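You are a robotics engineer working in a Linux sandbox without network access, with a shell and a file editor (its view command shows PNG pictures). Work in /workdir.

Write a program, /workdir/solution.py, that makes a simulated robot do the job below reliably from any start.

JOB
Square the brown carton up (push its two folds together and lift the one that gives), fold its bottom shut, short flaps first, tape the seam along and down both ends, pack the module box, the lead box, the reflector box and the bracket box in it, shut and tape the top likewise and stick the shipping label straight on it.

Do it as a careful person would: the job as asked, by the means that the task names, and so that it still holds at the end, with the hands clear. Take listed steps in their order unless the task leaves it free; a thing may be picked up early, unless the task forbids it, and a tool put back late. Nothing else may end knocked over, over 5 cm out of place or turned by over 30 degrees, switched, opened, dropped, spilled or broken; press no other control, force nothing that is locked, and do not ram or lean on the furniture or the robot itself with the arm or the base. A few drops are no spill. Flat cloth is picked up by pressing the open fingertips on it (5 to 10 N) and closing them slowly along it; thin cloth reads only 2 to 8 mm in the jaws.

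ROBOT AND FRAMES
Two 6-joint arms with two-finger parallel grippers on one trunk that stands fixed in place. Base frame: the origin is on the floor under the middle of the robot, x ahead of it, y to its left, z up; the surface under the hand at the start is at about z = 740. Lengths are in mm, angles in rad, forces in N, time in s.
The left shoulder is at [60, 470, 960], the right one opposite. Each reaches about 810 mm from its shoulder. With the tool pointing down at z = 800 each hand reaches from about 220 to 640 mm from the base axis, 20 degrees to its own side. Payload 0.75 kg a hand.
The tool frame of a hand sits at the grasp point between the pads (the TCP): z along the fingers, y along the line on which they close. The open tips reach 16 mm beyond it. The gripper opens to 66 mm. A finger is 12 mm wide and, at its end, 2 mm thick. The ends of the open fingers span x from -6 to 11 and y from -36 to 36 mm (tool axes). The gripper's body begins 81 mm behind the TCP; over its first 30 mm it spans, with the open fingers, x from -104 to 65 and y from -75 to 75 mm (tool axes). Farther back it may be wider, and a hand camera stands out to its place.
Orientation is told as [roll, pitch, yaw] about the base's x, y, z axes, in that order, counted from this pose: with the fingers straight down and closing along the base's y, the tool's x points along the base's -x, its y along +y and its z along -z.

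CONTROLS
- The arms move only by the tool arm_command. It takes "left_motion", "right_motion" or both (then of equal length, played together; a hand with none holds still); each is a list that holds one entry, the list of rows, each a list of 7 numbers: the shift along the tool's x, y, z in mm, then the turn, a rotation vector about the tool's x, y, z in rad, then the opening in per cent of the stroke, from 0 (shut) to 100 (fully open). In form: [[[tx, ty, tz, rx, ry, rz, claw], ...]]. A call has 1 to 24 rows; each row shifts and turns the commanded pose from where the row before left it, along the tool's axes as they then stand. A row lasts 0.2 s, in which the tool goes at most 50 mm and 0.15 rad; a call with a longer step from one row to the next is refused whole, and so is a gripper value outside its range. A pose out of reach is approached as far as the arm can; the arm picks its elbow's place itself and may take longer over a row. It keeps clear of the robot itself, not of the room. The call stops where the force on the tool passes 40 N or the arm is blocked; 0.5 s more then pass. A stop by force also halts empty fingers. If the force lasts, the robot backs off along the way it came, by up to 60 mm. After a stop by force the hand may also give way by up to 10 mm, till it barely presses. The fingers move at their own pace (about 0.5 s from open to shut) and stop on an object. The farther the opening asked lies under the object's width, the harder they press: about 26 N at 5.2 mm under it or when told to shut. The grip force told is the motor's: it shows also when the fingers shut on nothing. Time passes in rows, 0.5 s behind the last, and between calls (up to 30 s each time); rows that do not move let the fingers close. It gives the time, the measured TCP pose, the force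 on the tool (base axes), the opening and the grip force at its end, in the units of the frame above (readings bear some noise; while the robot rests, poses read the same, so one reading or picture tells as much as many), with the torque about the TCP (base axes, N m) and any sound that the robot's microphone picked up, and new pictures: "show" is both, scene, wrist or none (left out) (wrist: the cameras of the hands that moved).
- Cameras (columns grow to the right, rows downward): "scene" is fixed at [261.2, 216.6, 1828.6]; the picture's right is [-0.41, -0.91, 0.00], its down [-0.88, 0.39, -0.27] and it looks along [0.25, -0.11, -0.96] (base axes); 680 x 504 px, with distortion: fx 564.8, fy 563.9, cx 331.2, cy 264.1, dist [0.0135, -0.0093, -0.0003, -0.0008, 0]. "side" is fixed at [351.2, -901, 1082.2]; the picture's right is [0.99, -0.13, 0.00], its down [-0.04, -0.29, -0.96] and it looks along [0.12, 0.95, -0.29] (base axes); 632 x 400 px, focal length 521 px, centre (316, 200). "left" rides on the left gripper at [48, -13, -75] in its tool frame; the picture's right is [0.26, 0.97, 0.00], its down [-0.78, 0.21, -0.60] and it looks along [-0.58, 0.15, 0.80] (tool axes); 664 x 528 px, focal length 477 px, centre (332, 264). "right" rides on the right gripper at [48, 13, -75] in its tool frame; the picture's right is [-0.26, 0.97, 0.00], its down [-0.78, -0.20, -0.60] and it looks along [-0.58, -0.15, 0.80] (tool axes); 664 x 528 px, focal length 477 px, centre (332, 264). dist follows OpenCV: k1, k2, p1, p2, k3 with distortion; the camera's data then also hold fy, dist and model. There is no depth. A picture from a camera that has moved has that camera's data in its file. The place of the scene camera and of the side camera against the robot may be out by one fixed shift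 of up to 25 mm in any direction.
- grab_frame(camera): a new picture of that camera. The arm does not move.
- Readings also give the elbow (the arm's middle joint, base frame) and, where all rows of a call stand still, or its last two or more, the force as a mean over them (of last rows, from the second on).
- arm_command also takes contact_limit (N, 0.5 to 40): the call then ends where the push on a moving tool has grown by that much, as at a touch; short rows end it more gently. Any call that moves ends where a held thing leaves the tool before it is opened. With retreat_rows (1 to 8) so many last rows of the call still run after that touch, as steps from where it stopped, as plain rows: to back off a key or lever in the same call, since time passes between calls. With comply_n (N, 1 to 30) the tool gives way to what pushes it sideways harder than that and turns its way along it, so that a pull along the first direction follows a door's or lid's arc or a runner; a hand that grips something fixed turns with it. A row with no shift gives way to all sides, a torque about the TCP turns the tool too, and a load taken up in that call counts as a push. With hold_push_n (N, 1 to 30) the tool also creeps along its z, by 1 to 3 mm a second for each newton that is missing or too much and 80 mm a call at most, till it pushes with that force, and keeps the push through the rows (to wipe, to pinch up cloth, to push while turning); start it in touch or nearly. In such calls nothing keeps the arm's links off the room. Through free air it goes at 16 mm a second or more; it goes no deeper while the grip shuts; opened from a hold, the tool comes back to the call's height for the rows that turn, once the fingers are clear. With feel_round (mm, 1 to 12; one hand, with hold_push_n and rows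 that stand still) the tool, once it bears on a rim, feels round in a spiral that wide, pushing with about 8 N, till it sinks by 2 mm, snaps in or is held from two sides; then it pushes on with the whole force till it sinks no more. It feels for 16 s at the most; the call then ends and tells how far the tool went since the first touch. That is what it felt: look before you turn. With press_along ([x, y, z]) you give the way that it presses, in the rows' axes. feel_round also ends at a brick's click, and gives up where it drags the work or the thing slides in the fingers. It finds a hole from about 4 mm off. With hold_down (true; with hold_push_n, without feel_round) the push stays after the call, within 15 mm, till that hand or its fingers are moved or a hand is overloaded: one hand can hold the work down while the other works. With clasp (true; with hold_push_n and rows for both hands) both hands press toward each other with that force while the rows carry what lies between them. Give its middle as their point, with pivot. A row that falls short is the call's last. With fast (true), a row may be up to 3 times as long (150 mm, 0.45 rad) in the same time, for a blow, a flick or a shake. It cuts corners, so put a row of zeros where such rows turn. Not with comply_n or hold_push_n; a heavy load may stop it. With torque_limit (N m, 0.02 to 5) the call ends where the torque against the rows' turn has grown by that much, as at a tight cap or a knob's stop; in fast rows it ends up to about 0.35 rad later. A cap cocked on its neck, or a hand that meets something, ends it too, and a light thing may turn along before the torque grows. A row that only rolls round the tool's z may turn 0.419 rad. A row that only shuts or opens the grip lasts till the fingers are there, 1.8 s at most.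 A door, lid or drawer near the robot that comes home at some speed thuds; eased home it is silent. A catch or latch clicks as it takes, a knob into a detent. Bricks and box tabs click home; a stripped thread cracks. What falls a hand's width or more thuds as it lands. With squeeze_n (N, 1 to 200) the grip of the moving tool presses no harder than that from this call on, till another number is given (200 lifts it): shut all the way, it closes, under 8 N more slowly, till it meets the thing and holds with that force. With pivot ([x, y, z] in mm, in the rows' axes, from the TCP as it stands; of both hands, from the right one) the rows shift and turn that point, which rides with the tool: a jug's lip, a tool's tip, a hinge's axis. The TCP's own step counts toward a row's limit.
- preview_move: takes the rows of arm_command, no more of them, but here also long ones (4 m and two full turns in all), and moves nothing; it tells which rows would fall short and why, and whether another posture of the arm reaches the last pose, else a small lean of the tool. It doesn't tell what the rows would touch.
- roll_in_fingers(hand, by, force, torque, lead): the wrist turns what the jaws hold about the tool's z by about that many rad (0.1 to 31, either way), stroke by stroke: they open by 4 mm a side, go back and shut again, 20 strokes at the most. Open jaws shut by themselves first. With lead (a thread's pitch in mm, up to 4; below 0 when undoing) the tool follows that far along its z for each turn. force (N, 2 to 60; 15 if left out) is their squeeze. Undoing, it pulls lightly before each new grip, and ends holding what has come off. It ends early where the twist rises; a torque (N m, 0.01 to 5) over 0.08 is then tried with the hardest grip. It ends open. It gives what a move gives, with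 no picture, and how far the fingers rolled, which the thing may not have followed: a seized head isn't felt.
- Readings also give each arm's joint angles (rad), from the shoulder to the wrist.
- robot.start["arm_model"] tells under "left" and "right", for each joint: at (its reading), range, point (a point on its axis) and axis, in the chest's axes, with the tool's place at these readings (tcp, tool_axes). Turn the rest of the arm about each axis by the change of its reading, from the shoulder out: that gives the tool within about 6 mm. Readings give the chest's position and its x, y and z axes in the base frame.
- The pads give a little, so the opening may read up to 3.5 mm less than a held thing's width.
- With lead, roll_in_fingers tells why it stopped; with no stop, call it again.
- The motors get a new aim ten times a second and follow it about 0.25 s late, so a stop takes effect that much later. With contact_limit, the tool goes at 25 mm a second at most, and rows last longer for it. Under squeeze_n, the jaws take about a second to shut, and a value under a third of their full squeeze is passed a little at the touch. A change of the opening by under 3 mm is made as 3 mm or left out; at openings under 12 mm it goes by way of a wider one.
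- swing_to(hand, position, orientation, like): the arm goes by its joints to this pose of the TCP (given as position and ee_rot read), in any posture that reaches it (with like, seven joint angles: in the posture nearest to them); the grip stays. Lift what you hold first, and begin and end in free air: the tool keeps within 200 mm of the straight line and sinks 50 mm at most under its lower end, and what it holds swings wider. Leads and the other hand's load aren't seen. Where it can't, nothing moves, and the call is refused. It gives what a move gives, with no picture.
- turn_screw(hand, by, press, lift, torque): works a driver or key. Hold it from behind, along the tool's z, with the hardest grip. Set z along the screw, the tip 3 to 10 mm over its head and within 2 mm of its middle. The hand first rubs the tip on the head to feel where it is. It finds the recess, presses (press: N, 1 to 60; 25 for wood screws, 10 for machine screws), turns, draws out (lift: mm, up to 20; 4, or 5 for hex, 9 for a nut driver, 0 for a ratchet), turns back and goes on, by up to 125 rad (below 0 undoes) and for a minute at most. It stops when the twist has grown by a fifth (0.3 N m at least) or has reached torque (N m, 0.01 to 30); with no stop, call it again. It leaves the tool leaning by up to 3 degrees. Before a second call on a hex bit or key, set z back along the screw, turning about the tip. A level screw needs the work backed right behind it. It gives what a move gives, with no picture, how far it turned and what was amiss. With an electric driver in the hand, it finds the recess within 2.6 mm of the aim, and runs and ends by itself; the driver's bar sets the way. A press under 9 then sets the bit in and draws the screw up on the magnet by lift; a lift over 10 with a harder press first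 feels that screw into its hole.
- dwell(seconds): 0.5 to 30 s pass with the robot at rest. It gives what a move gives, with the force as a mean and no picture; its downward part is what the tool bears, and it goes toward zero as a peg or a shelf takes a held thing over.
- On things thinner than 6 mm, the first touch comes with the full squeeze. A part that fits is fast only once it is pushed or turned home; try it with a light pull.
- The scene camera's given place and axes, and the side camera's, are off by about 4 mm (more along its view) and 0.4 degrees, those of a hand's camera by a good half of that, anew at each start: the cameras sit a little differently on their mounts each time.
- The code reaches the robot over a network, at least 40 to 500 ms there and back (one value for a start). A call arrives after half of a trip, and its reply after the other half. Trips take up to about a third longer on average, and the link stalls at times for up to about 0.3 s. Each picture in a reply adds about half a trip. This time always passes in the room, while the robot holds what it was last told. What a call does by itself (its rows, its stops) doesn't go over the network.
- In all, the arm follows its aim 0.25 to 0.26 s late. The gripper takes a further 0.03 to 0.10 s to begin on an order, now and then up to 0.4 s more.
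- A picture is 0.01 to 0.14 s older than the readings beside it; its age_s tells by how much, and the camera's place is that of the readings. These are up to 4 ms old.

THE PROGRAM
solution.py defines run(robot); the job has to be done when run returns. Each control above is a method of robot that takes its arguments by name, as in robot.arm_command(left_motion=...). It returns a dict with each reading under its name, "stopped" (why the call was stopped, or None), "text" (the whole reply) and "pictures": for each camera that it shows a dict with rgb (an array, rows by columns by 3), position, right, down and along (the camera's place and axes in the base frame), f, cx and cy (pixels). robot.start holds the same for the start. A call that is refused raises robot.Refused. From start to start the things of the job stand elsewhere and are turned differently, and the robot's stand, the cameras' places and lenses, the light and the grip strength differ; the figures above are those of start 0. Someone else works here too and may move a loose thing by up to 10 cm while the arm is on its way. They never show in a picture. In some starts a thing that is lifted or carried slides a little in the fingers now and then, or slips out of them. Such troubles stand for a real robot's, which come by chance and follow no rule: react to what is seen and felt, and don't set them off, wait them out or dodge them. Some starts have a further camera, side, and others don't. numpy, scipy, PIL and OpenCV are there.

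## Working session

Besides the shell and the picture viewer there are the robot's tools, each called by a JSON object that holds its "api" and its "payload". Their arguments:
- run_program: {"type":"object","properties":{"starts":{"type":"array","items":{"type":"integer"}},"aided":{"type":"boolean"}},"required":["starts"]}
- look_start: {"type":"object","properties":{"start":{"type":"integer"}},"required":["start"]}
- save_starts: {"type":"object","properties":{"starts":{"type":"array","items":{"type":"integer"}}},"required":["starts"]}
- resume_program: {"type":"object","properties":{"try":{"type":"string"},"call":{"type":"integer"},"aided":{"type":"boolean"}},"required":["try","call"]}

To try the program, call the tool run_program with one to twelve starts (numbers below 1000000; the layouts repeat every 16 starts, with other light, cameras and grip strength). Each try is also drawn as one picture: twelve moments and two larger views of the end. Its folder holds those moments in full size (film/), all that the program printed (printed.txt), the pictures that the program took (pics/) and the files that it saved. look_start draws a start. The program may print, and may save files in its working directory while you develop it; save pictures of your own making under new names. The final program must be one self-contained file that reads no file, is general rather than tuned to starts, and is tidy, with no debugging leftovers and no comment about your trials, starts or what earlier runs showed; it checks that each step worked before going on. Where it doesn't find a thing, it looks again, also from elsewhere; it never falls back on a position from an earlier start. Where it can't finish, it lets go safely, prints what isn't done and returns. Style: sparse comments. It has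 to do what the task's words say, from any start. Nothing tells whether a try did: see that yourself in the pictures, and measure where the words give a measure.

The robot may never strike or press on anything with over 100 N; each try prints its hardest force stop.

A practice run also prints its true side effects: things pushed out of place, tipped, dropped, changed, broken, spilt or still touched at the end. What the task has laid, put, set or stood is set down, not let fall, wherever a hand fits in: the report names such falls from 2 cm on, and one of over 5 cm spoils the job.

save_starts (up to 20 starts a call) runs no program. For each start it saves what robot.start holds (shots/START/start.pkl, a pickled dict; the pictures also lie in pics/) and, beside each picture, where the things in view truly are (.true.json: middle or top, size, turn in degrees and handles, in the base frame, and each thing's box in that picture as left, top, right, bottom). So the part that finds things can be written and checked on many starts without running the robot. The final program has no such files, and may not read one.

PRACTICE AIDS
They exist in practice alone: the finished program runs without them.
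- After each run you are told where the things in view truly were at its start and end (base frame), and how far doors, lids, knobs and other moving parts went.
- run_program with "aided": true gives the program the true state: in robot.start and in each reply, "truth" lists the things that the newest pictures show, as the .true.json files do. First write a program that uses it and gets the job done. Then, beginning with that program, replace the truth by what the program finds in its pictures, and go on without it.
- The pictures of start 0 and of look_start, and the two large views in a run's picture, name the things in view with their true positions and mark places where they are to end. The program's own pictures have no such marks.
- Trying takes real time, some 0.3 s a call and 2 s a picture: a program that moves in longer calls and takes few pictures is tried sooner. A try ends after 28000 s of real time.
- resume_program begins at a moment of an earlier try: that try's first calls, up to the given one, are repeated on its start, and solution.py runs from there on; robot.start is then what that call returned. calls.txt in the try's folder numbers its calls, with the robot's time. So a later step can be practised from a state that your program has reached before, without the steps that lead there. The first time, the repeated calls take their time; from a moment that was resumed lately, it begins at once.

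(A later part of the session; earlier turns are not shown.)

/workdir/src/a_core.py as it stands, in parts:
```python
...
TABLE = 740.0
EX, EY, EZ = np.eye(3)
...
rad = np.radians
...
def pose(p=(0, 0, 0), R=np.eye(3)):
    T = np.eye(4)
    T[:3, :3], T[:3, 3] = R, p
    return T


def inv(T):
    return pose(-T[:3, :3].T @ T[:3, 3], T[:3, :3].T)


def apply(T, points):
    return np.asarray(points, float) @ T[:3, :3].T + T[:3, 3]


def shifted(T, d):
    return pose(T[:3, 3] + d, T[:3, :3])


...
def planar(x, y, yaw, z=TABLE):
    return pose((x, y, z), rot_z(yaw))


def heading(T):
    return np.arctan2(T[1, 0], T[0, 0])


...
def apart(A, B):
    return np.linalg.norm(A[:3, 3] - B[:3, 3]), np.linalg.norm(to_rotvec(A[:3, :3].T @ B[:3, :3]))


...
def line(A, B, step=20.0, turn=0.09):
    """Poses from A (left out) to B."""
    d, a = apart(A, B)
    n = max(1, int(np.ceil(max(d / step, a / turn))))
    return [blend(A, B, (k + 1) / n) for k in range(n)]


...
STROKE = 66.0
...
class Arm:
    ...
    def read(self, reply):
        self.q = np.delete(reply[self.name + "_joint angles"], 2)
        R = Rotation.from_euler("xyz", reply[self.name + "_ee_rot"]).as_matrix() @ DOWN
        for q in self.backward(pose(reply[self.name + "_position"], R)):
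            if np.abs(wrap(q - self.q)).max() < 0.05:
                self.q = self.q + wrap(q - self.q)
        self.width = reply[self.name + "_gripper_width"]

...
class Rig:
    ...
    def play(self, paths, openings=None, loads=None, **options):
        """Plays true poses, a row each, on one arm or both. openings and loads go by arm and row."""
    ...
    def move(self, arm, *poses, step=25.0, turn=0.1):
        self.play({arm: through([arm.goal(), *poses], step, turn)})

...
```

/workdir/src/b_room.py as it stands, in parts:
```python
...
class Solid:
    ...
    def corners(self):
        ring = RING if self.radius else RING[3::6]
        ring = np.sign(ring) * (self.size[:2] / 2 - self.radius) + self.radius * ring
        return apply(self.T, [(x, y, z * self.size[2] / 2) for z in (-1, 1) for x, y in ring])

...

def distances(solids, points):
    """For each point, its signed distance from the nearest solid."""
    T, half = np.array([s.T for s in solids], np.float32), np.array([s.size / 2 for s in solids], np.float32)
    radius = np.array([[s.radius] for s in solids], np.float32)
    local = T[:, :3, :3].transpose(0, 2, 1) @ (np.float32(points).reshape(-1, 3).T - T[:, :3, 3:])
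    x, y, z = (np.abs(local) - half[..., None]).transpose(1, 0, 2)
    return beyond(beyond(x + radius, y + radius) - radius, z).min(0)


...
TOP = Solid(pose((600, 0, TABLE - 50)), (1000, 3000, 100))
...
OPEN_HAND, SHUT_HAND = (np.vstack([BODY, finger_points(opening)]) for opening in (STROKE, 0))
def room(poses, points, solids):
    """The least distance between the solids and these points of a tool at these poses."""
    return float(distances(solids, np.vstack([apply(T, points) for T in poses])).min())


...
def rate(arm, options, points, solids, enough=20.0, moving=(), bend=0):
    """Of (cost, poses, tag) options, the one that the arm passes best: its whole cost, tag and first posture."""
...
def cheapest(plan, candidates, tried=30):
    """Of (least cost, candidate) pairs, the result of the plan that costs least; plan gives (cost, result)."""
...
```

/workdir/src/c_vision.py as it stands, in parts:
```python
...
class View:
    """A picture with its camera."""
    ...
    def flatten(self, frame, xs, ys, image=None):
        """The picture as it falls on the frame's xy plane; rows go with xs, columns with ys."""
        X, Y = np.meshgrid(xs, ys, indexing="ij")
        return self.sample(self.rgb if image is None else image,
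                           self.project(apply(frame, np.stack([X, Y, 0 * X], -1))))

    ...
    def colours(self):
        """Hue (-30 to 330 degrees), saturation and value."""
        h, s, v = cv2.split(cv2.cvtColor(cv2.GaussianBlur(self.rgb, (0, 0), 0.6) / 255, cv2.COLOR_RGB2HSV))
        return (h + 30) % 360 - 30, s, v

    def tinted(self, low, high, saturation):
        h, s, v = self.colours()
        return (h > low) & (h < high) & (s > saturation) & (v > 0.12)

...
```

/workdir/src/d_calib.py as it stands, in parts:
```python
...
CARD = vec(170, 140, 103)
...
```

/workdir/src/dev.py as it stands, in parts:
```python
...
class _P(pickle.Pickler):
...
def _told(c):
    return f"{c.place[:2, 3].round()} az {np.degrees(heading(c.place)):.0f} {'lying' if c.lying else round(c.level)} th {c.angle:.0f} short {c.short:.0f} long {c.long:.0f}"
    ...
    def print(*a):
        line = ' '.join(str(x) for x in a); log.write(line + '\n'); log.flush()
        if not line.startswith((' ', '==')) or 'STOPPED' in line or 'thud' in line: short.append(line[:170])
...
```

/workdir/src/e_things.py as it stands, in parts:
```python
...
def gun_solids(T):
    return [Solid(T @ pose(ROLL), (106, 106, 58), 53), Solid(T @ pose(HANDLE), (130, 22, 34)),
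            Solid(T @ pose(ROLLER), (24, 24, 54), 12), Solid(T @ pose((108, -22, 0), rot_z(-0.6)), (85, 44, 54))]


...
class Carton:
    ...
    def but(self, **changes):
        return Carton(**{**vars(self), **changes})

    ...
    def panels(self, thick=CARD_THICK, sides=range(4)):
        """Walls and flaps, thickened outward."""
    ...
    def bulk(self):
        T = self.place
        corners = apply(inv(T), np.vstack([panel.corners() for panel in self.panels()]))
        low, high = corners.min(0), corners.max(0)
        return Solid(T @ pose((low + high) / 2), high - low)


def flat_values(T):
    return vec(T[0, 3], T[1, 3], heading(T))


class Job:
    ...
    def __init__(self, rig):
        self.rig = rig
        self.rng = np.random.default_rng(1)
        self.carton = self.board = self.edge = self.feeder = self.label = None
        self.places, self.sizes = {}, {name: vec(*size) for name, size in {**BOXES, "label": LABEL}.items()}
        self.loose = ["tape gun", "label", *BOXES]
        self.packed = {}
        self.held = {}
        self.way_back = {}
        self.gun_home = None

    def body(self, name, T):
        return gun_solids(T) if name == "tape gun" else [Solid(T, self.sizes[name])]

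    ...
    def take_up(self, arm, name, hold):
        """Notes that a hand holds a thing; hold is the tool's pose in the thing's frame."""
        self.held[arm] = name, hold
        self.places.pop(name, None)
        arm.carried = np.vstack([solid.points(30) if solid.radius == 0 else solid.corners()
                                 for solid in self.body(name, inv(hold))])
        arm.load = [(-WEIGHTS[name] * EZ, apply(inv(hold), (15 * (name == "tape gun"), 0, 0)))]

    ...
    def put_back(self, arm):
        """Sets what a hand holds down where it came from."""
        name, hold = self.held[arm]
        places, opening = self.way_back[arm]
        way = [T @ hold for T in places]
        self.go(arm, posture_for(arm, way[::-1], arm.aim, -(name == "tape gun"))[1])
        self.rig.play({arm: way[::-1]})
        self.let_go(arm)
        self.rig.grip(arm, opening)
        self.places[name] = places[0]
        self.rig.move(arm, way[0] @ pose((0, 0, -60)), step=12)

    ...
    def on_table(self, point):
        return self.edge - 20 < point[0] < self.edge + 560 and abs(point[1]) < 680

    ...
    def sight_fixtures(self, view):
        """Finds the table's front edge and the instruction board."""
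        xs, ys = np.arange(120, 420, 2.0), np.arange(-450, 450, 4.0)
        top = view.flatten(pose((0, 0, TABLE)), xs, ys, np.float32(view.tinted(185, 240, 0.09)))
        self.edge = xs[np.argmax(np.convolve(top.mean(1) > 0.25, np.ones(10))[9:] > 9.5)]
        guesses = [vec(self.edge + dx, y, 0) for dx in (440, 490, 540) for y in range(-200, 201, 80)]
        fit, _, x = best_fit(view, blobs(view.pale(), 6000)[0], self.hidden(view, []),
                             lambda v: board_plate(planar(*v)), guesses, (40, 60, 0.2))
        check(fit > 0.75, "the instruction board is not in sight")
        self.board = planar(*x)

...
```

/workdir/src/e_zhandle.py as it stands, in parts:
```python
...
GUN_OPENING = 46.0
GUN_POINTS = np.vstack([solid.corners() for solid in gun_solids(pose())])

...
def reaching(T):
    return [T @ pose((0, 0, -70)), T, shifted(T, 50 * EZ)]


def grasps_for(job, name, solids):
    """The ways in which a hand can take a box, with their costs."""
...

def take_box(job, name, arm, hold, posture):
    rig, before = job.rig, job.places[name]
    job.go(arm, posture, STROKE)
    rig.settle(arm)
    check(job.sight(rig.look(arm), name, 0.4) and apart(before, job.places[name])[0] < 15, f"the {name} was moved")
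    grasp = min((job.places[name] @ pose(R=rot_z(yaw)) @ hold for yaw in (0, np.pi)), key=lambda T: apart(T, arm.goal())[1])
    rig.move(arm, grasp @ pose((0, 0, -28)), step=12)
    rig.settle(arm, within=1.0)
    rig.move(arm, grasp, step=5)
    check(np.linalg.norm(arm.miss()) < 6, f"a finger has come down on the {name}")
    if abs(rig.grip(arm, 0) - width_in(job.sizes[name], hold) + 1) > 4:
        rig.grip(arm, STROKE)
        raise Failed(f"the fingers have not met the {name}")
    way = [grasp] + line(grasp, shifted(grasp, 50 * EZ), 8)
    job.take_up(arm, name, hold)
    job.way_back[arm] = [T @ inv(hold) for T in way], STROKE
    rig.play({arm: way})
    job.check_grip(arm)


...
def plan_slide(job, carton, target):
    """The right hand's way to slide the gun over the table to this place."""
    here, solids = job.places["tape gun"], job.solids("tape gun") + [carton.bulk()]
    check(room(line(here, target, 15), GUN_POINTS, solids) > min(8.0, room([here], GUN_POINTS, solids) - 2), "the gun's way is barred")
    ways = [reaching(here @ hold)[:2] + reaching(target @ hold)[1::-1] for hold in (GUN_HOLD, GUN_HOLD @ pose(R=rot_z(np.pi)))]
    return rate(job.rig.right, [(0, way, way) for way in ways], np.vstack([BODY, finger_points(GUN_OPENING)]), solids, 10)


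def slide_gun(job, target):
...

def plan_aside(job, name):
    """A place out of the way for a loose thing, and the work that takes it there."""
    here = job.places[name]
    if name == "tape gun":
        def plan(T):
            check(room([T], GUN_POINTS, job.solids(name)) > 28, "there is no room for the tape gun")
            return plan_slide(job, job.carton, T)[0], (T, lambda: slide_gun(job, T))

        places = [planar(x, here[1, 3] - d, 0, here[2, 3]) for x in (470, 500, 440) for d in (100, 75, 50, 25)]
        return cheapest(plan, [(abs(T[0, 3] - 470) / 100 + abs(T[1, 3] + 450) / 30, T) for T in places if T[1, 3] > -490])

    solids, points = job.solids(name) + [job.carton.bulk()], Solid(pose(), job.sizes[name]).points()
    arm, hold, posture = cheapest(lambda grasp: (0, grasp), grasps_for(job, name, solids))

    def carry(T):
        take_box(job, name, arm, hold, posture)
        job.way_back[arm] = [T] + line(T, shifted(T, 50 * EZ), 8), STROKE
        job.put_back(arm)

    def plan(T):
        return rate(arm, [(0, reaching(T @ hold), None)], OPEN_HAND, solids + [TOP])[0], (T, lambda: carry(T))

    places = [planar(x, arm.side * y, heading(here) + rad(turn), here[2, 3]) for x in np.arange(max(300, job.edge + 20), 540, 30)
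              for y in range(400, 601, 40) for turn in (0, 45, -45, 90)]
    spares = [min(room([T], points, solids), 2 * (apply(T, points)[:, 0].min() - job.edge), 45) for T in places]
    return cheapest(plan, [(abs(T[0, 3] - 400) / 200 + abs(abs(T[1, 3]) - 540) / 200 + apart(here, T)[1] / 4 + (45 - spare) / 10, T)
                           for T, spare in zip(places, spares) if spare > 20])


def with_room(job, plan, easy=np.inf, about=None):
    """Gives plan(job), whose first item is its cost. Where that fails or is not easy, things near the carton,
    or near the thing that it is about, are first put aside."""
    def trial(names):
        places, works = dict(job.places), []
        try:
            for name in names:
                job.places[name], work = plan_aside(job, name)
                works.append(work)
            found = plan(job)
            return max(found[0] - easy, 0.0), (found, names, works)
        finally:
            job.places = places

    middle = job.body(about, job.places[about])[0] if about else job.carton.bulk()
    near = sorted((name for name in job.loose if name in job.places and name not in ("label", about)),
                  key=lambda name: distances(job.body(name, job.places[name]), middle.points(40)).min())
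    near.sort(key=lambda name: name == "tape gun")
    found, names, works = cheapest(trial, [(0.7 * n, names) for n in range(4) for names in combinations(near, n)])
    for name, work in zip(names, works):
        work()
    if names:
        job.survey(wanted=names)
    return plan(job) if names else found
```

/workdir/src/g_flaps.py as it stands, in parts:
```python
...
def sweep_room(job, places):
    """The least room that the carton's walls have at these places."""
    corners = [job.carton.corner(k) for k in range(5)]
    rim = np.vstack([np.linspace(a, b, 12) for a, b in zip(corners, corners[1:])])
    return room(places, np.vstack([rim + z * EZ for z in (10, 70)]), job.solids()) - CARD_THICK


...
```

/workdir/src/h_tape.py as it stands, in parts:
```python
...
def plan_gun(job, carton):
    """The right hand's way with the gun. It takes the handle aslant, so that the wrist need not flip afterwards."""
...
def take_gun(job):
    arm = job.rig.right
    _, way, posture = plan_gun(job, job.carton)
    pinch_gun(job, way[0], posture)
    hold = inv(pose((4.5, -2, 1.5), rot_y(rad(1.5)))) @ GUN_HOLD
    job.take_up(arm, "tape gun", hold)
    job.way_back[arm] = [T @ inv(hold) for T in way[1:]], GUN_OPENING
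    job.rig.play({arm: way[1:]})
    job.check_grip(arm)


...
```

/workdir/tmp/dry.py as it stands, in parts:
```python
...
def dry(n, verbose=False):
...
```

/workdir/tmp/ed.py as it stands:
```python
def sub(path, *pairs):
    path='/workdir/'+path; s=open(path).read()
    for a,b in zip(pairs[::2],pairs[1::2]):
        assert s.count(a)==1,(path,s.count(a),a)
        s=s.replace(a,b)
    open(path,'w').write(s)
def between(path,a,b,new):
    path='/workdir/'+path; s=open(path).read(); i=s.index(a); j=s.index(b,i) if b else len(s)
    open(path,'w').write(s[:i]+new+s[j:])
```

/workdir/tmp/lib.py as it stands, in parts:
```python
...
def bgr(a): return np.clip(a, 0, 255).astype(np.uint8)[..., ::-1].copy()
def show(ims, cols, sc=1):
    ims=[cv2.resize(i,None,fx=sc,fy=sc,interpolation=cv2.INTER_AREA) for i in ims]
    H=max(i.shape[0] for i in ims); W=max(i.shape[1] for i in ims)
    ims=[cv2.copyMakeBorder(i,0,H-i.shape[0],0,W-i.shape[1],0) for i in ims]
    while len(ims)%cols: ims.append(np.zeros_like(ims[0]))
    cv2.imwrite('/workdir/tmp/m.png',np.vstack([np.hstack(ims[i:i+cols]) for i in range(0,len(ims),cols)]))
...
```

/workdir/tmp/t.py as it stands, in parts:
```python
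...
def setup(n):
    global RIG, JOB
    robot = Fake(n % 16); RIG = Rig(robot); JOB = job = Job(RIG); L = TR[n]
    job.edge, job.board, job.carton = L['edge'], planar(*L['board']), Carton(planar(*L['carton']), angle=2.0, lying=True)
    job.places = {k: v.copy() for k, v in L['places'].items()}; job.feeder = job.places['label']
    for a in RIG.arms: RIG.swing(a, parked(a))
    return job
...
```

View /workdir/tmp/m.png

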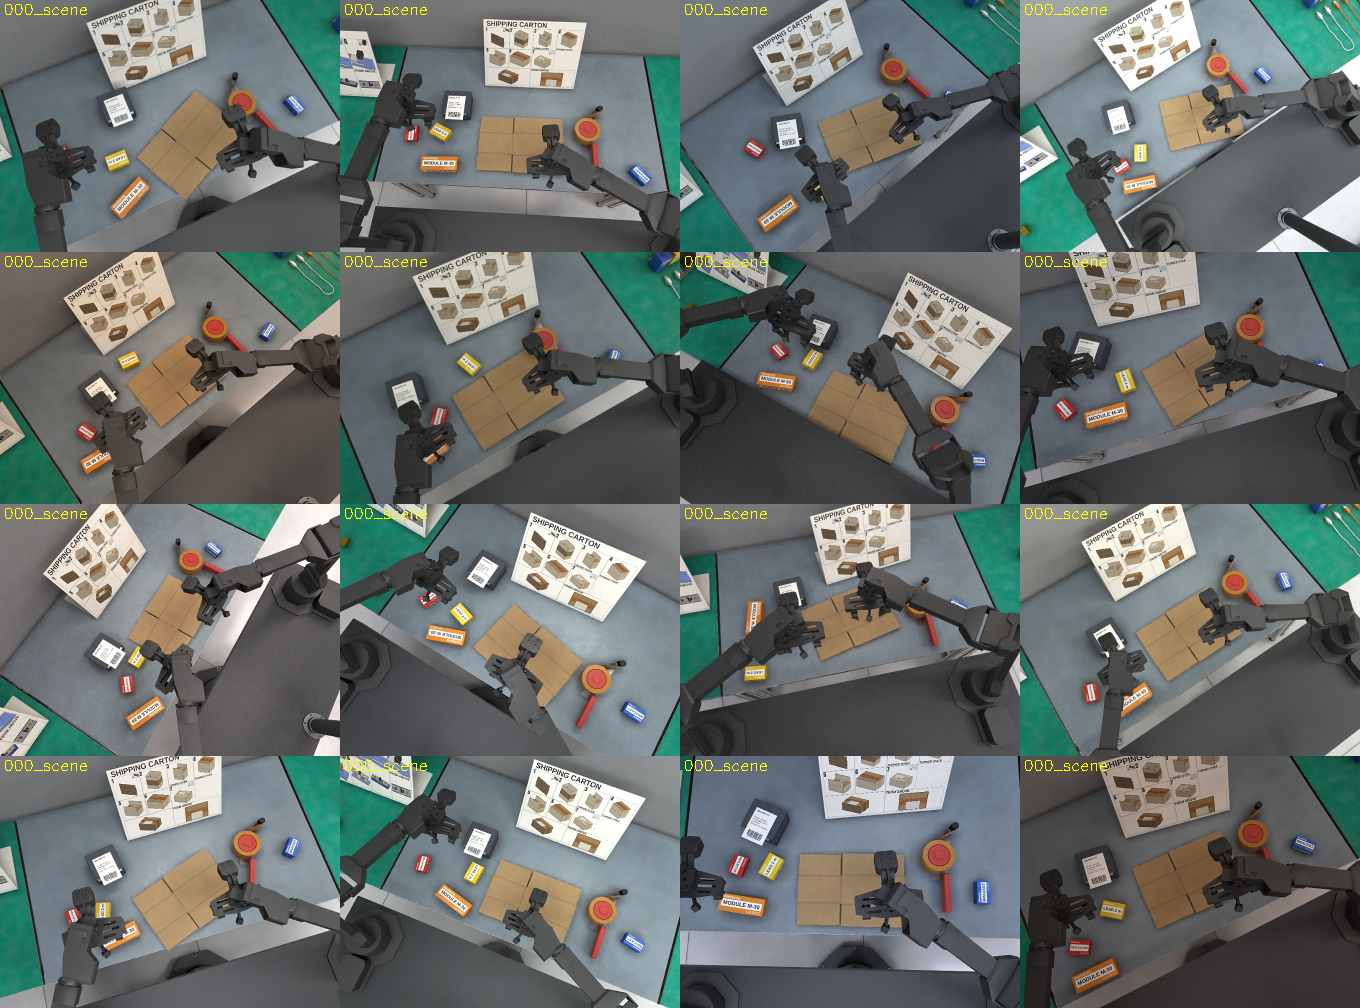

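```bash
cd /workdir && cat src/d_calib.py; python3 - <<'E'
import pickle
T=pickle.load(open('tmp/layouts.pkl','rb'))
print(list(T.keys()) if isinstance(T,dict) else len(T))
E
```

```text
# ---------------------------------------------------------------- calibration on the flat carton

LENGTH, WIDTH, HEIGHT, FLAP = 220.0, 150.0, 101.0, 76.0
RIM_X = HEIGHT / 2 + FLAP
CARD = vec(170, 140, 103)
RIM, CREASE = 0, 1


def flat_outline():
    """Rims and creases of the flat carton, from the middle of the wall that it lies on."""
    segments = []
    for s in (1, -1):
        for a, b, kind in [((126.5, -250, 11.5), (126.5, -50, 11.5), RIM), ((126.5, -30, 3), (126.5, 100, 3), RIM),
                           ((120, 107.3, 5), (58, 107.3, 5), RIM), ((58, -257, 11.5), (120, -257, 11.5), RIM),
                           ((42, 110, 6), (8, 110, 6), RIM), ((8, -260.4, 11.5), (42, -260.4, 11.5), RIM),
                           ((56, -40, 11), (116, -40, 11), CREASE), ((8, -40, 11), (40, -40, 11), CREASE),
                           ((50.5, -250, 12), (50.5, -50, 12), CREASE), ((47, -30, 11), (47, 100, 7), CREASE)]:
            a, b = vec(*a) * (s, 1, 1), vec(*b) * (s, 1, 1)
            segments.append((a, b, kind) if s > 0 else (b, a, kind))
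    return outline(segments, 14)


FLAT = flat_outline()
FLAT_MIDDLE = vec(0, -75, 8)


def match_flat(view, frame, reaches):
    """Fits the camera to the flat carton at `frame`. Gives the matched points and how well they fit."""
    P, D, kinds = apply(frame, FLAT[0]), FLAT[1] @ frame[:3, :3].T, FLAT[2]
    warmth, brightness, hidden = view.warmth(), view.brightness(), np.float32(view.fingers())
    blur = np.clip(2.2 * view.focal[0] / np.linalg.norm(view.T[:3, 3] - frame[:3, 3]), 1.5, 3)

    def score(profile):
        rim = gaussian_filter1d(profile(warmth), 1.5, axis=1, order=1) / 0.02
        crease = gaussian_filter1d(profile(brightness), blur, axis=1, order=2) / 0.0008
        return np.where(kinds[:, None] == RIM, rim, crease)

    x = np.zeros(6)
    for reach in reaches:
        ok, found, n = search(view, nudged(view.T, x), P, D, reach, score, hidden)
        ok &= (kinds == RIM) | (reach < 20)
        if ok.sum() < 20:
            return None
        fit = least_squares(lambda v: np.r_[((view.project(P[ok], nudged(view.T, v)) - found[ok]) * n[ok]).sum(1),
                                            v[:3] / (30 if reach < 20 else 8), v[3:] * 10],
                            x, loss="soft_l1", f_scale=max(1, reach / 10))
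        x = fit.x
    good = np.abs(fit.fun[:-6]) < 1.5
    if good.sum() < 70 or good.mean() < 0.75:
        return None
    return FLAT[0][ok][good], found[ok][good], n[ok][good]


def spot_flat(view):
    """The flat carton's frame, roughly, from the scene camera."""
    cell = 4.0
    xs, ys = np.arange(60, 860, cell), np.arange(-560, 560, cell)
    rgb = view.flatten(pose((0, 0, TABLE + 8)), xs, ys)
    total = rgb.sum(2) + 1
    warm = (rgb[..., 0] - rgb[..., 2]) / total
    green = (rgb[..., 1] - rgb[..., 2]) / total
    card = ((warm > 0.11) & (warm < 0.36) & (green > 0.3 * warm) & (green < 0.75 * warm) & (total > 130))
    card = card.astype(np.float32)
    g = np.arange(-62, 63) * cell
    best = (0, None)
    for yaw in rad(np.arange(-44, 45, 2)):
        u = np.abs(g[:, None] * np.cos(yaw) + g[None] * np.sin(yaw))
        v = np.abs(-g[:, None] * np.sin(yaw) + g[None] * np.cos(yaw))
        inner = (u < 126) & (v < 185)
        kernel = (inner * 2.0 - ((u < 146) & (v < 205))).astype(np.float32) / inner.sum()
        match = cv2.filter2D(card, -1, kernel, borderType=cv2.BORDER_CONSTANT)
        i, j = np.unravel_index(match.argmax(), match.shape)
        if match[i, j] > best[0]:
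            best = (match[i, j], planar(xs[i], ys[j], yaw) @ pose((0, -FLAT_MIDDLE[1], 0)))
    return best[1] if best[0] > 0.55 else None


def aim_camera(arm, eye, target, spin):
    """The tool pose that puts the arm's camera at `eye`, looking at `target`."""
    along = unit(target - eye)
    right = unit(np.cross(vec(np.cos(spin), np.sin(spin), 0), along))
    return pose(eye, np.column_stack([right, np.cross(along, right), along])) @ inv(arm.mount)


def survey_postures(arm, frame, count, rng):
    """Postures that show the flat carton and differ as much as they can."""
    middle = apply(frame, FLAT_MIDDLE)
    found = []
    for _ in range(4000):
        eye = middle + (rng.uniform(-170, 70), arm.side * rng.uniform(-100, 290), rng.uniform(220, 400))
        T = aim_camera(arm, eye, middle, rng.uniform(-np.pi, np.pi))
        if T[2, 3] < 900 or T[2, 2] > -0.45 or np.linalg.norm(eye - middle) < 310:
            continue
        body = apply(T, [(-104, 0, -110), (0, 0, -200), (0, 0, 0)])
        if body[:, 0].min() < 230 or body[:, 0].max() > middle[0] + 130:
            continue
        found += [q for q in arm.postures(T) if margin(q) > 0.2 and q[2] > 0.55 and abs(q[3]) < 1.45 and q[4] > 0.3]
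    check(len(found) >= count, "the carton lies out of the hands' sight")
    found = np.array(found)
    scaled = (found - found.mean(0)) / found.std(0)
    chosen = [np.linalg.norm(scaled, axis=1).argmax()]
    while len(chosen) < count:
        chosen.append(np.linalg.norm(scaled[:, None] - scaled[chosen], axis=2).min(1).argmax())
    return sorted(found[chosen], key=lambda q: q[5])


def adjust(rig, scene, shots, frame):
    """Solves for both arms' errors, the scene camera's and the carton's place from all matches."""
    arm_spread = np.r_[rad([1.2, 1, 1, 3, 3, 4]), [5] * 3, rad([0.6] * 3), [2] * 3, rad([0.3] * 3)]
    spread = np.r_[arm_spread, arm_spread, [14] * 3, rad([0.45] * 3), 300, 300, 1]

    def unpack(v):
        x = v * spread
        for k, arm in enumerate(rig.arms):
            arm.calibrate(x[18 * k:18 * k + 18])
        return x[36:42], nudged(frame, np.r_[x[42:44], 0, 0, 0, x[44]])

    def misses(v):
        error, placed = unpack(v)
        out = []
        for view, (P, found, n) in shots:
            arm = view.arm
            T = arm.place(view.q) @ arm.lens @ arm.mount if arm else nudged(scene, error)
            out.append(((view.project(apply(placed, P), T) - found) * n).sum(1))
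        return out

    v = least_squares(lambda v: np.concatenate([0.4 * m for m in misses(v)] + [v]), np.zeros(len(spread)),
                      loss="soft_l1", f_scale=1.0, max_nfev=25).x
    spreads = [float(np.sqrt(np.mean(m ** 2))) for m in misses(v)]
    rig.scene_error, placed = unpack(v)
    return placed, spreads


def parked(arm):
    return min(arm.backward(pose((210, 660 * arm.side, 1080), DOWN)), key=lambda q: abs(q[3]))


def scene_of_flat(rig):
    """The scene picture with the arms aside, the flat carton's frame and its matched outline."""
    for arm in rig.arms:
        if np.abs(arm.aim - parked(arm)).max() > 0.05:
            check(rig.swing(arm, parked(arm)), f"the {arm.name} arm cannot swing aside")
    view = rig.look()
    frame = spot_flat(view)
    match = frame is not None and match_flat(view, frame, (14, 8, 5, 4))
    check(match, "the flat carton is not in sight")
    return view, frame, match


def card_colour(view, match):
    hull = cv2.convexHull(np.int32(match[1]))
    inside = cv2.fillConvexPoly(np.zeros(view.rgb.shape[:2], np.uint8), hull, 1) > 0
    return np.median(view.rgb[inside & ~view.fingers()], axis=0)


def calibrate(job):
    """Calibrates arms, cameras and their colours on the flat carton."""
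    rig = job.rig
    rig.scene_error = np.zeros(6)
    view, frame, match = scene_of_flat(rig)
    shots = [(view, match)]
    for arm in rig.arms:
        for q in survey_postures(arm, frame, 8, job.rng):
            if rig.swing(arm, q):
                rig.wait(0.5)
                view = rig.look(arm)
                match = match_flat(view, frame, (80, 50, 30, 16, 8, 6))
                shots += [(view, match)] * bool(match)
        check(sum(view.arm is arm for view, _ in shots) >= 5, f"the {arm.name} camera saw too little of the carton")
        check(apart(scene_of_flat(rig)[1], frame)[0] < 7, "the carton was moved")
    frame, spreads = adjust(rig, shots[0][0].T, shots, frame)
    check(np.median(spreads) < 1.5 and max(spreads) < 4, "the cameras disagree")
    for name, arm in (("scene", None), ("left", rig.left), ("right", rig.right)):
        rig.white[name] = CARD / np.median([card_colour(*shot) for shot in shots if shot[0].arm is arm], axis=0)
    job.carton = Carton(frame, angle=2.0, lying=True)
[0, 1, 2, 3, 4, 5, 6, 7, 8, 9, 10, 11, 12, 13, 14, 15]
```

```bash
cd /workdir && cat > tmp/ext.py <<'E'
exec(open('/workdir/tmp/lib.py').read())
TR = pickle.load(open('/workdir/tmp/layouts.pkl', 'rb'))
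ims=[]
for n in range(16):
    st=pickle.load(open(f'/workdir/shots/{n}/start.pkl','rb')); L=TR[n]
    v=View(st['pictures']['scene']); F=planar(*L['carton'])
    c=v.flatten(F@pose((0,0,8)),np.arange(-110,110,4.),np.arange(-240,90,4.)).reshape(-1,3)
    c=c[(c[:,0]-c[:,2])/(c.sum(1)+1)>0.1]
    v=View(st['pictures']['scene'],CARD/np.median(c,0))
    xs,ys=np.arange(120,800,4.),np.arange(-800,800,4.)
    h,s,val=v.colours()
    G=v.flatten(pose((0,0,TABLE)),xs,ys,np.float32(v.tinted(140,185,0.4)))
    B=v.flatten(pose((0,0,TABLE)),xs,ys,np.float32(v.tinted(185,240,0.09)))
    g=G[(xs>L['edge']+30)&(xs<L['edge']+400)].mean(0)>0.15
    lo=max([y for y,k in zip(ys,g) if k and y<0],default=None); hi=min([y for y,k in zip(ys,g) if k and y>0],default=None)
    col=v.flatten(pose((0,0,TABLE)),np.array([L['edge']+330.,L['edge']+340]),np.array([L['board'][1]+330,L['board'][1]-330]),np.dstack([h,s,val])).reshape(-1,3)
    print(n,'edge',L['edge'],'board',np.round(L['board']*np.array([1,1,57.3])),'green',lo,hi,'rel',None if lo is None else round(lo-L['board'][1]),None if hi is None else round(hi-L['board'][1]),np.round(np.median(col,0)*(1,100,100)), 'things y',[round(T[1,3]) for T in L['places'].values()])
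    im=bgr(v.flatten(pose((0,0,TABLE)),xs,ys)); im[B>.5]=im[B>.5]//2+(120,0,0)
    ims.append(im[::-1,::-1].copy())
show(ims,4,0.8)
E
python3 tmp/ext.py
```

```text
0 edge 302.0 board [785.  -0.   0.] green -576.0 652.0 rel -576 652 [210.  16.  59.] things y [312, 306, 490, -430, 228, -245]
1 edge 294.0 board [780.  37.   1.] green -552.0 680.0 rel -589 643 [220.   9.  63.] things y [415, 433, 560, -408, 370, -209]
2 edge 242.0 board [730.  49.  -1.] green -520.0 712.0 rel -569 663 [208.  15.  52.] things y [539, 355, 462, -324, 327, -215]
3 edge 188.0 board [672.  63.  -0.] green -520.0 716.0 rel -583 653 [260.   8.  76.] things y [458, 381, 489, -328, 377, -178]
4 edge 282.0 board [766.   3.  -0.] green -576.0 652.0 rel -579 649 [198.  10.  40.] things y [472, 140, 462, -439, 320, -260]
5 edge 230.0 board [696. -29.  -3.] green -548.0 680.0 rel -519 709 [209.  18.  60.] things y [440, 152, 347, -355, 412, -162]
6 edge 192.0 board [ 647. -156.   -8.] green -648.0 584.0 rel -492 740 [211.  17.  58.] things y [326, 255, 406, -483, 287, -321]
7 edge 254.0 board [729.  66.  -2.] green -632.0 608.0 rel -698 542 [124.  23.  41.] things y [305, 212, 448, -480, 325, -300]
8 edge 288.0 board [ 774. -161.    0.] green -740.0 492.0 rel -579 653 [207.  11.  80.] things y [291, 115, 235, -531, 170, -410]
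9 edge 232.0 board [672. -27.   5.] green -648.0 580.0 rel -621 607 [209.   5.  56.] things y [286, 284, 440, -485, 293, -315]
10 edge 244.0 board [ 690. -210.    7.] green -732.0 508.0 rel -522 718 [211.  16.  47.] things y [323, 340, 229, -549, 154, -384]
11 edge 262.0 board [747. -41.  -0.] green -624.0 612.0 rel -583 653 [236.   9.  40.] things y [315, 321, 435, -498, 270, -308]
12 edge 294.0 board [769. -24.   2.] green -588.0 636.0 rel -564 660 [233.   4.  51.] things y [320, 361, 474, -449, 297, -261]
13 edge 246.0 board [732. -50.   0.] green -636.0 600.0 rel -586 650 [243.   9.  77.] things y [272, 244, 463, -461, 270, -310]
14 edge 294.0 board [728. -85.   6.] green None 636.0 rel None 721 [210.  16.  56.] things y [404, 316, 432, -406, 352, -266]
15 edge 226.0 board [660. -91.  -9.] green -652.0 584.0 rel -561 675 [214.  15.  70.] things y [418, 279, 435, -460, 267, -299]
```

View /workdir/tmp/m.png

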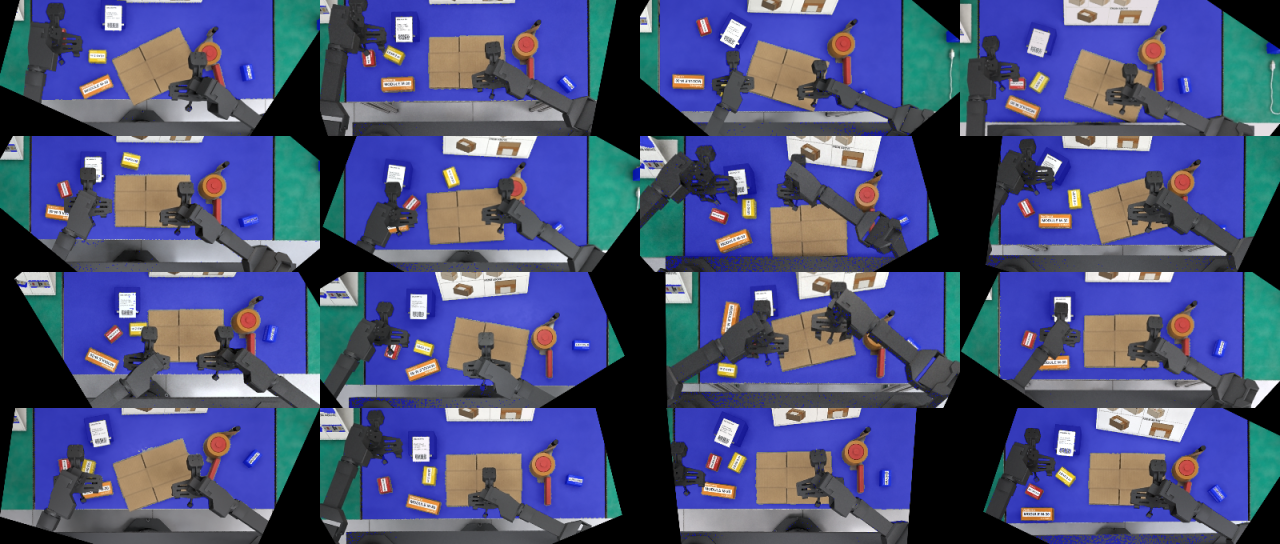

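```bash
cd /workdir && cat tmp/ed.py && python3 - <<'E'
exec(open('tmp/ed.py').read())
sub('src/b_room.py','''def distances(solids, points):''','''def surface(solids):
    return np.vstack([solid.corners() if solid.radius else solid.points(30) for solid in solids])


def distances(solids, points):''')
sub('src/e_things.py','''        arm.carried = np.vstack([solid.points(30) if solid.radius == 0 else solid.corners()
                                 for solid in self.body(name, inv(hold))])
''','''        arm.carried = surface(self.body(name, inv(hold)))
''',
'''        self.carton = self.board = self.edge = self.feeder = self.label = None''','''        self.carton = self.board = self.edge = self.span = self.feeder = self.label = None''',
'''        places, opening = self.way_back[arm]
        way = [T @ hold for T in places]
''','''        places, opening = self.way_back[arm]
        way = [T @ hold for T in places[1:]]
''',
'''        """Finds the table's front edge and the instruction board."""
        xs, ys = np.arange(120, 420, 2.0), np.arange(-450, 450, 4.0)
        top = view.flatten(pose((0, 0, TABLE)), xs, ys, np.float32(view.tinted(185, 240, 0.09)))
        self.edge = xs[np.argmax(np.convolve(top.mean(1) > 0.25, np.ones(10))[9:] > 9.5)]
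''','''        """Finds the table's edges and the instruction board."""
        xs, ys = np.arange(120, 700, 2.0), np.arange(-800, 800, 4.0)
        top = view.flatten(pose((0, 0, TABLE)), xs, ys, np.float32(view.tinted(185, 240, 0.09)))
        self.edge = xs[np.argmax(np.convolve(top[:, np.abs(ys) < 450].mean(1) > 0.25, np.ones(10))[9:] > 9.5)]
        self.span = ys[top[xs > self.edge].mean(0) > 0.2][[0, -1]]
''',
'''self.edge + 560 and abs(point[1]) < 680''','''self.edge + 560 and abs(point[1]) < 720''')
sub('src/h_tape.py','''    job.way_back[arm] = [T @ inv(hold) for T in way[1:]], GUN_OPENING
''','''    job.way_back[arm] = [lying] + [T @ inv(hold) for T in way[1:]], GUN_OPENING
''','''    arm = job.rig.right
    _, way, posture = plan_gun(job, job.carton)''','''    arm, lying = job.rig.right, job.places["tape gun"]
    _, way, posture = plan_gun(job, job.carton)''')
sub('src/e_zhandle.py','''GUN_POINTS = np.vstack([solid.corners() for solid in gun_solids(pose())])''','''GUN_POINTS = surface(gun_solids(pose()))''',
'''    way = [grasp] + line(grasp, shifted(grasp, 50 * EZ), 8)
    job.take_up(arm, name, hold)
    job.way_back[arm] = [T @ inv(hold) for T in way], STROKE
    rig.play({arm: way})
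''','''    job.take_up(arm, name, hold)
    job.way_back[arm] = way_down(grasp @ inv(hold))
    rig.move(arm, shifted(grasp, 50 * EZ), step=8)
''','''def take_box(''','''def way_down(T):
    return [T, T] + line(T, shifted(T, 50 * EZ), 8), STROKE


def take_box(''')
between('src/e_zhandle.py','def plan_aside(','def with_room(','''def plan_aside(job, name, focus):
    """A place for a loose thing away from the focus: its cost, the place, and the work that takes it there."""
    here, points = job.places[name], surface(job.body(name, pose()))
    solids = job.solids(name) + [job.carton.bulk()]
    if name == "tape gun":
        def plan(T):
            return plan_slide(job, job.carton, T)[0], (T, lambda: slide_gun(job, T))

        places = [job.gun_home] + [planar(x, y, 0, here[2, 3]) for x in (470, 500, 440) for y in range(-270, -481, -30)]
    else:
        arm, hold, posture = cheapest(lambda grasp: (0, grasp), grasps_for(job, name, solids))

        def carry(T):
            take_box(job, name, arm, hold, posture)
            job.way_back[arm] = way_down(T)
            job.put_back(arm)

        def plan(T):
            return rate(arm, [(0, reaching(T @ hold), None)], OPEN_HAND, solids + [TOP])[0], (T, lambda: carry(T))

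        places = [planar(x, arm.side * y, heading(here) + rad(turn), here[2, 3]) for x in np.arange(max(300, job.edge + 40), 540, 30)
                  for y in range(280, 601, 40) for turn in (0, 45, -45, 90)]
    candidates = []
    for T in places:
        x, y, _ = apply(T, points).T
        spare = room([T], points, solids)
        if spare > 20 and x.min() > job.edge - 30 * (name == "tape gun") + 15 and job.span[0] + 20 < y.min() and y.max() < job.span[1] - 20:
            candidates.append((3 * max(0.0, 1 - room([T], points, focus) / 280) + 3 * max(0.0, 1 - spare / 70) ** 2
                               + abs(T[0, 3] - 430) / 250 + apart(here, T)[1] / 4, T))
    return cheapest(plan, candidates)


''')
sub('src/e_zhandle.py','job.places[name], work = plan_aside(job, name)','job.places[name], work = plan_aside(job, name, [middle])',
'''    """A place for a loose thing away from the focus: its cost, the place, and the work that takes it there."""''','''    """A place for a loose thing away from the focus, and the work that takes it there."""''')
E
python3 - <<'E'
import pickle
T=pickle.load(open('/workdir/tmp/layouts.pkl','rb'))
G={0:(-576,652),1:(-552,680),2:(-520,712),3:(-520,716),4:(-576,652),5:(-548,680),6:(-648,584),7:(-632,608),8:(-740,492),9:(-648,580),10:(-732,508),11:(-624,612),12:(-588,636),13:(-636,600),14:(-594,636),15:(-652,584)}
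for n in T: T[n]['span']=(G[n][0]+25,G[n][1]-25)
pickle.dump(T,open('/workdir/tmp/layouts.pkl','wb'))
E
cd /workdir; sed -i "s/^    job.places = {k: v.copy()/    job.span = L['span']; job.places = {k: v.copy()/" tmp/dry.py tmp/t.py; (python3 tmp/dry.py 3 8 10 0 1 2 4 5 > tmp/d1.txt 2>&1 & python3 tmp/dry.py 6 7 9 11 12 13 14 15 > tmp/d2.txt 2>&1; wait); cut -c1-220 tmp/d1.txt tmp/d2.txt
```

```text
def sub(path, *pairs):
    path='/workdir/'+path; s=open(path).read()
    for a,b in zip(pairs[::2],pairs[1::2]):
        assert s.count(a)==1,(path,s.count(a),a)
        s=s.replace(a,b)
    open(path,'w').write(s)
def between(path,a,b,new):
    path='/workdir/'+path; s=open(path).read(); i=s.index(a); j=s.index(b,i) if b else len(s)
    open(path,'w').write(s[:i]+new+s[j:])
   (aside) bracket box [ 450. -440.   10.]
   (slide gun) [ 500. -330.    0.]
   (slide gun) [ 490. -178.    4.]
3 ok 589 calls [399.  62.] az -40 103 th 90 short 88 long 90 {'mod': array([ 0., 44.]), 'lea': array([  0., -36.]), 'ref': array([  0., -30.]), 'bra': array([  0., -30.])}
8 FAILED 12 pack ('lead box',) the left hand finds no way to get there ['pack:125', 'pick:115', 'arrange:208', 'with_room:146', 'cheapest:151', 'cheapest:144', 'trial:137', 'search:200', 'cheapest:151', 'cheapest:144', '
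   (aside) bracket box [ 420. -600.   47.]
   (slide gun) [ 440. -450.    0.]
   (slide gun) [ 413. -384.   -3.]
10 ok 599 calls [381. -10.] az -28 103 th 90 short 88 long 90 {'mod': array([ 0., 44.]), 'lea': array([  0., -36.]), 'ref': array([  0., -30.]), 'bra': array([  0., -30.])}
   (slide gun) [ 500. -300.    0.]
   (slide gun) [ 470. -245.   14.]
0 ok 561 calls [387. -34.] az -28 103 th 90 short 88 long 90 {'mod': array([ 0., 44.]), 'lea': array([  0., -36.]), 'ref': array([  0., -30.]), 'bra': array([  0., -30.])}
1 ok 524 calls [379. -10.] az -28 103 th 90 short 88 long 90 {'mod': array([ 0., 44.]), 'lea': array([  0., -36.]), 'ref': array([  0., -30.]), 'bra': array([  0., -30.])}
2 ok 541 calls [381. -10.] az -28 103 th 90 short 88 long 90 {'mod': array([ 0., 44.]), 'lea': array([  0., -36.]), 'ref': array([  0., -30.]), 'bra': array([  0., -30.])}
   (draw near) lead box
   (draw near) lead box
4 ok 580 calls [385. -34.] az -28 103 th 90 short 88 long 90 {'mod': array([ 0., 44.]), 'lea': array([  0., -36.]), 'ref': array([  0., -30.]), 'bra': array([  0., -30.])}
   (aside) lead box [480. 560. -24.]
5 ok 565 calls [363. -10.] az -28 103 th 90 short 88 long 90 {'mod': array([ 0., 44.]), 'lea': array([  0., -36.]), 'ref': array([  0., -30.]), 'bra': array([  0., -30.])}
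6 ok 559 calls [381. -10.] az -28 103 th 90 short 88 long 90 {'mod': array([ 0., 44.]), 'lea': array([  0., -36.]), 'ref': array([  0., -30.]), 'bra': array([  0., -30.])}
   (aside) lead box [510. 520. -85.]
7 ok 552 calls [381. -10.] az -28 103 th 90 short 88 long 90 {'mod': array([ 0., 44.]), 'lea': array([  0., -36.]), 'ref': array([  0., -30.]), 'bra': array([  0., -30.])}
9 ok 547 calls [381. -10.] az -28 103 th 90 short 88 long 90 {'mod': array([ 0., 44.]), 'lea': array([  0., -36.]), 'ref': array([  0., -30.]), 'bra': array([  0., -30.])}
11 ok 551 calls [383. -10.] az -28 103 th 90 short 88 long 90 {'mod': array([ 0., 44.]), 'lea': array([  0., -36.]), 'ref': array([  0., -30.]), 'bra': array([  0., -30.])}
12 ok 538 calls [379. -10.] az -28 103 th 90 short 88 long 90 {'mod': array([ 0., 44.]), 'lea': array([  0., -36.]), 'ref': array([  0., -30.]), 'bra': array([  0., -30.])}
13 ok 565 calls [381. -10.] az -28 103 th 90 short 88 long 90 {'mod': array([ 0., 44.]), 'lea': array([  0., -36.]), 'ref': array([  0., -30.]), 'bra': array([  0., -30.])}
14 ok 540 calls [379. -10.] az -28 103 th 90 short 88 long 90 {'mod': array([ 0., 44.]), 'lea': array([  0., -36.]), 'ref': array([  0., -30.]), 'bra': array([  0., -30.])}
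15 ok 544 calls [381. -10.] az -28 103 th 90 short 88 long 90 {'mod': array([ 0., 44.]), 'lea': array([  0., -36.]), 'ref': array([  0., -30.]), 'bra': array([  0., -30.])}
```

```bash
cd /workdir && cat tmp/plan.py | head -30; cat > tmp/t8.py <<'E'
exec(open('/workdir/tmp/t.py').read().split("if __name__")[0])
job=dry(8)
print(_told(job.carton), {k:(flat_values(T)*(1,1,57.3)).round() for k,T in job.places.items()}, job.packed['module box'][:3,3])
name='lead box'
G=grasps_for(job,name,job.solids(name))
for cost,(arm,hold,q) in G: print(arm.name,round(cost,2),hold[:3,2].round(2),hold[:3,1].round(2))
for az in (-55,-35,-15,5,25):
  for y in (-90,-40,10,60):
    carton=job.carton.but(place=planar(390,y,rad(az)))
    print(az,y,round(sweep_room(job,[carton.place])),[c(plan_put,job,carton,arm,name,hold)+'/'+str(round(room(reaching(job.places[name] @ hold), OPEN_HAND, carton.panels()))) for _,(arm,hold,q) in G])
E
python3 tmp/t8.py | cut -c1-250
```

```text
exec(open('/workdir/tmp/lib.py').read())
TR = pickle.load(open('/workdir/tmp/layouts.pkl', 'rb'))
def px(p): return (int(330 - p[1]*0.5), int(430 - p[0]*0.5))
def poly(im, solid, col, fill=True):
    h=cv2.convexHull(np.int32([px(p) for p in solid.corners()]))
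    (cv2.fillConvexPoly(im,h,col) if fill else cv2.polylines(im,[h],True,col,1))
def draw(L, n, extra=()):
    im=np.full((370,660,3),255,np.uint8)
    cv2.line(im,px((L['edge'],700)),px((L['edge'],-700)),(0,0,0),1)
    poly(im,board_plate(planar(*L['board']))[0],(200,200,200))
    c=Carton(planar(*L['carton']),angle=2.0,lying=True)
    for s in c.panels(): poly(im,s,(120,170,210))
    cv2.circle(im,px(c.place[:3,3]),3,(0,0,0),-1)
    for k,T in L['places'].items():
        if k=='tape gun':
            for s in gun_solids(T): poly(im,s,(0,0,200))
        elif k=='label': poly(im,Solid(T@pose((36,0,0)),(112,124,75)),(60,60,60)); poly(im,Solid(T,LABEL),(0,160,0),False)
        else: poly(im,Solid(T,BOXES[k]),dict(m=(0,140,255),l=(0,220,220),r=(60,60,255),b=(255,80,0))[k[0]])
    for s in extra: poly(im,s,(0,150,0),False)
    cv2.line(im,px((468,700)),px((468,-700)),(200,200,255),1); cv2.line(im,px((100,0)),px((900,0)),(200,200,255),1)
    cv2.putText(im,str(n),(5,25),0,0.8,(0,0,0),2); return im
if __name__=='__main__': show([draw(TR[n],n) for n in range(16)],4,0.72)Traceback (most recent call last):
  File "/workdir/tmp/t8.py", line 1, in <module>
    exec(open('/workdir/tmp/t.py').read().split("if __name__")[0])
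    ~~~~^^^^^^^^^^^^^^^^^^^^^^^^^^^^^^^^^^^^^^^^^^^^^^^^^^^^^^^^^^
  File "<string>", line 1
    exec(open('/workdir/tmp/dry.py').read().split("
                                                  ^
SyntaxError: unterminated string literal (detected at line 1)
```

```bash
cd /workdir && sed -i "1s/.*/exec(open('\/workdir\/tmp\/t.py').read().split(\"\\\\nif __name__\")[0])/" tmp/t8.py && head -1 tmp/t8.py && python3 tmp/t8.py | cut -c1-250
```

```text
exec(open('/workdir/tmp/t.py').read().split("\nif __name__")[0])
8 FAILED 12 pack ('lead box',) the left hand finds no way to get there ['pack:125', 'pick:115', 'arrange:208', 'with_room:146', 'cheapest:151', 'cheapest:144', 'trial:137', 'search:200', 'cheapest:151', 'cheapest:144', 'plan:187', '<lambda>:115', 'pl
[391.  14.] az -35 103 th 90 short 0 long -50 {'lead box': array([506., 115.,  91.]), 'reflector box': array([483., 235., -49.]), 'bracket box': array([ 482., -531.,  168.]), 'label': array([605., 170.,   0.]), 'tape gun': array([ 504., -410.,    0.]
left 0.9 [ 0.  0. -1.] [0. 1. 0.]
left 0.78 [ 0.  0. -1.] [-0. -1.  0.]
-55 -90 89 [' - /15', ' - /-1']
-55 -40 61 [' - /0', ' - /-1']
-55 10 33 ['0.7/-2', '0.7/-1']
-55 60 7 ['0.4/-1', '0.4/-2']
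-35 -90 108 [' - /35', ' - /-1']
-35 -40 67 [' - /2', ' - /-1']
-35 10 26 ['1.4/-1', '1.4/-1']
-35 60 -10 ['0.4/-1', '0.4/-2']
-15 -90 104 [' - /27', ' - /-1']
-15 -40 56 [' - /1', ' - /-1']
-15 10 7 ['2.4/-1', '2.4/-1']
-15 60 -13 ['0.4/-2', '0.4/-2']
5 -90 77 [' - /2', ' - /1']
5 -40 27 [' - /0', ' - /1']
5 10 -13 ['3.7/-2', '3.7/-2']
5 60 -13 ['0.4/-1', '0.4/-1']
25 -90 51 [' - /18', ' - /13']
25 -40 16 [' - /0', ' - /-1']
25 10 -4 [' - /-1', ' - /-1']
25 60 -13 ['2.1/-1', '2.1/-2']
```

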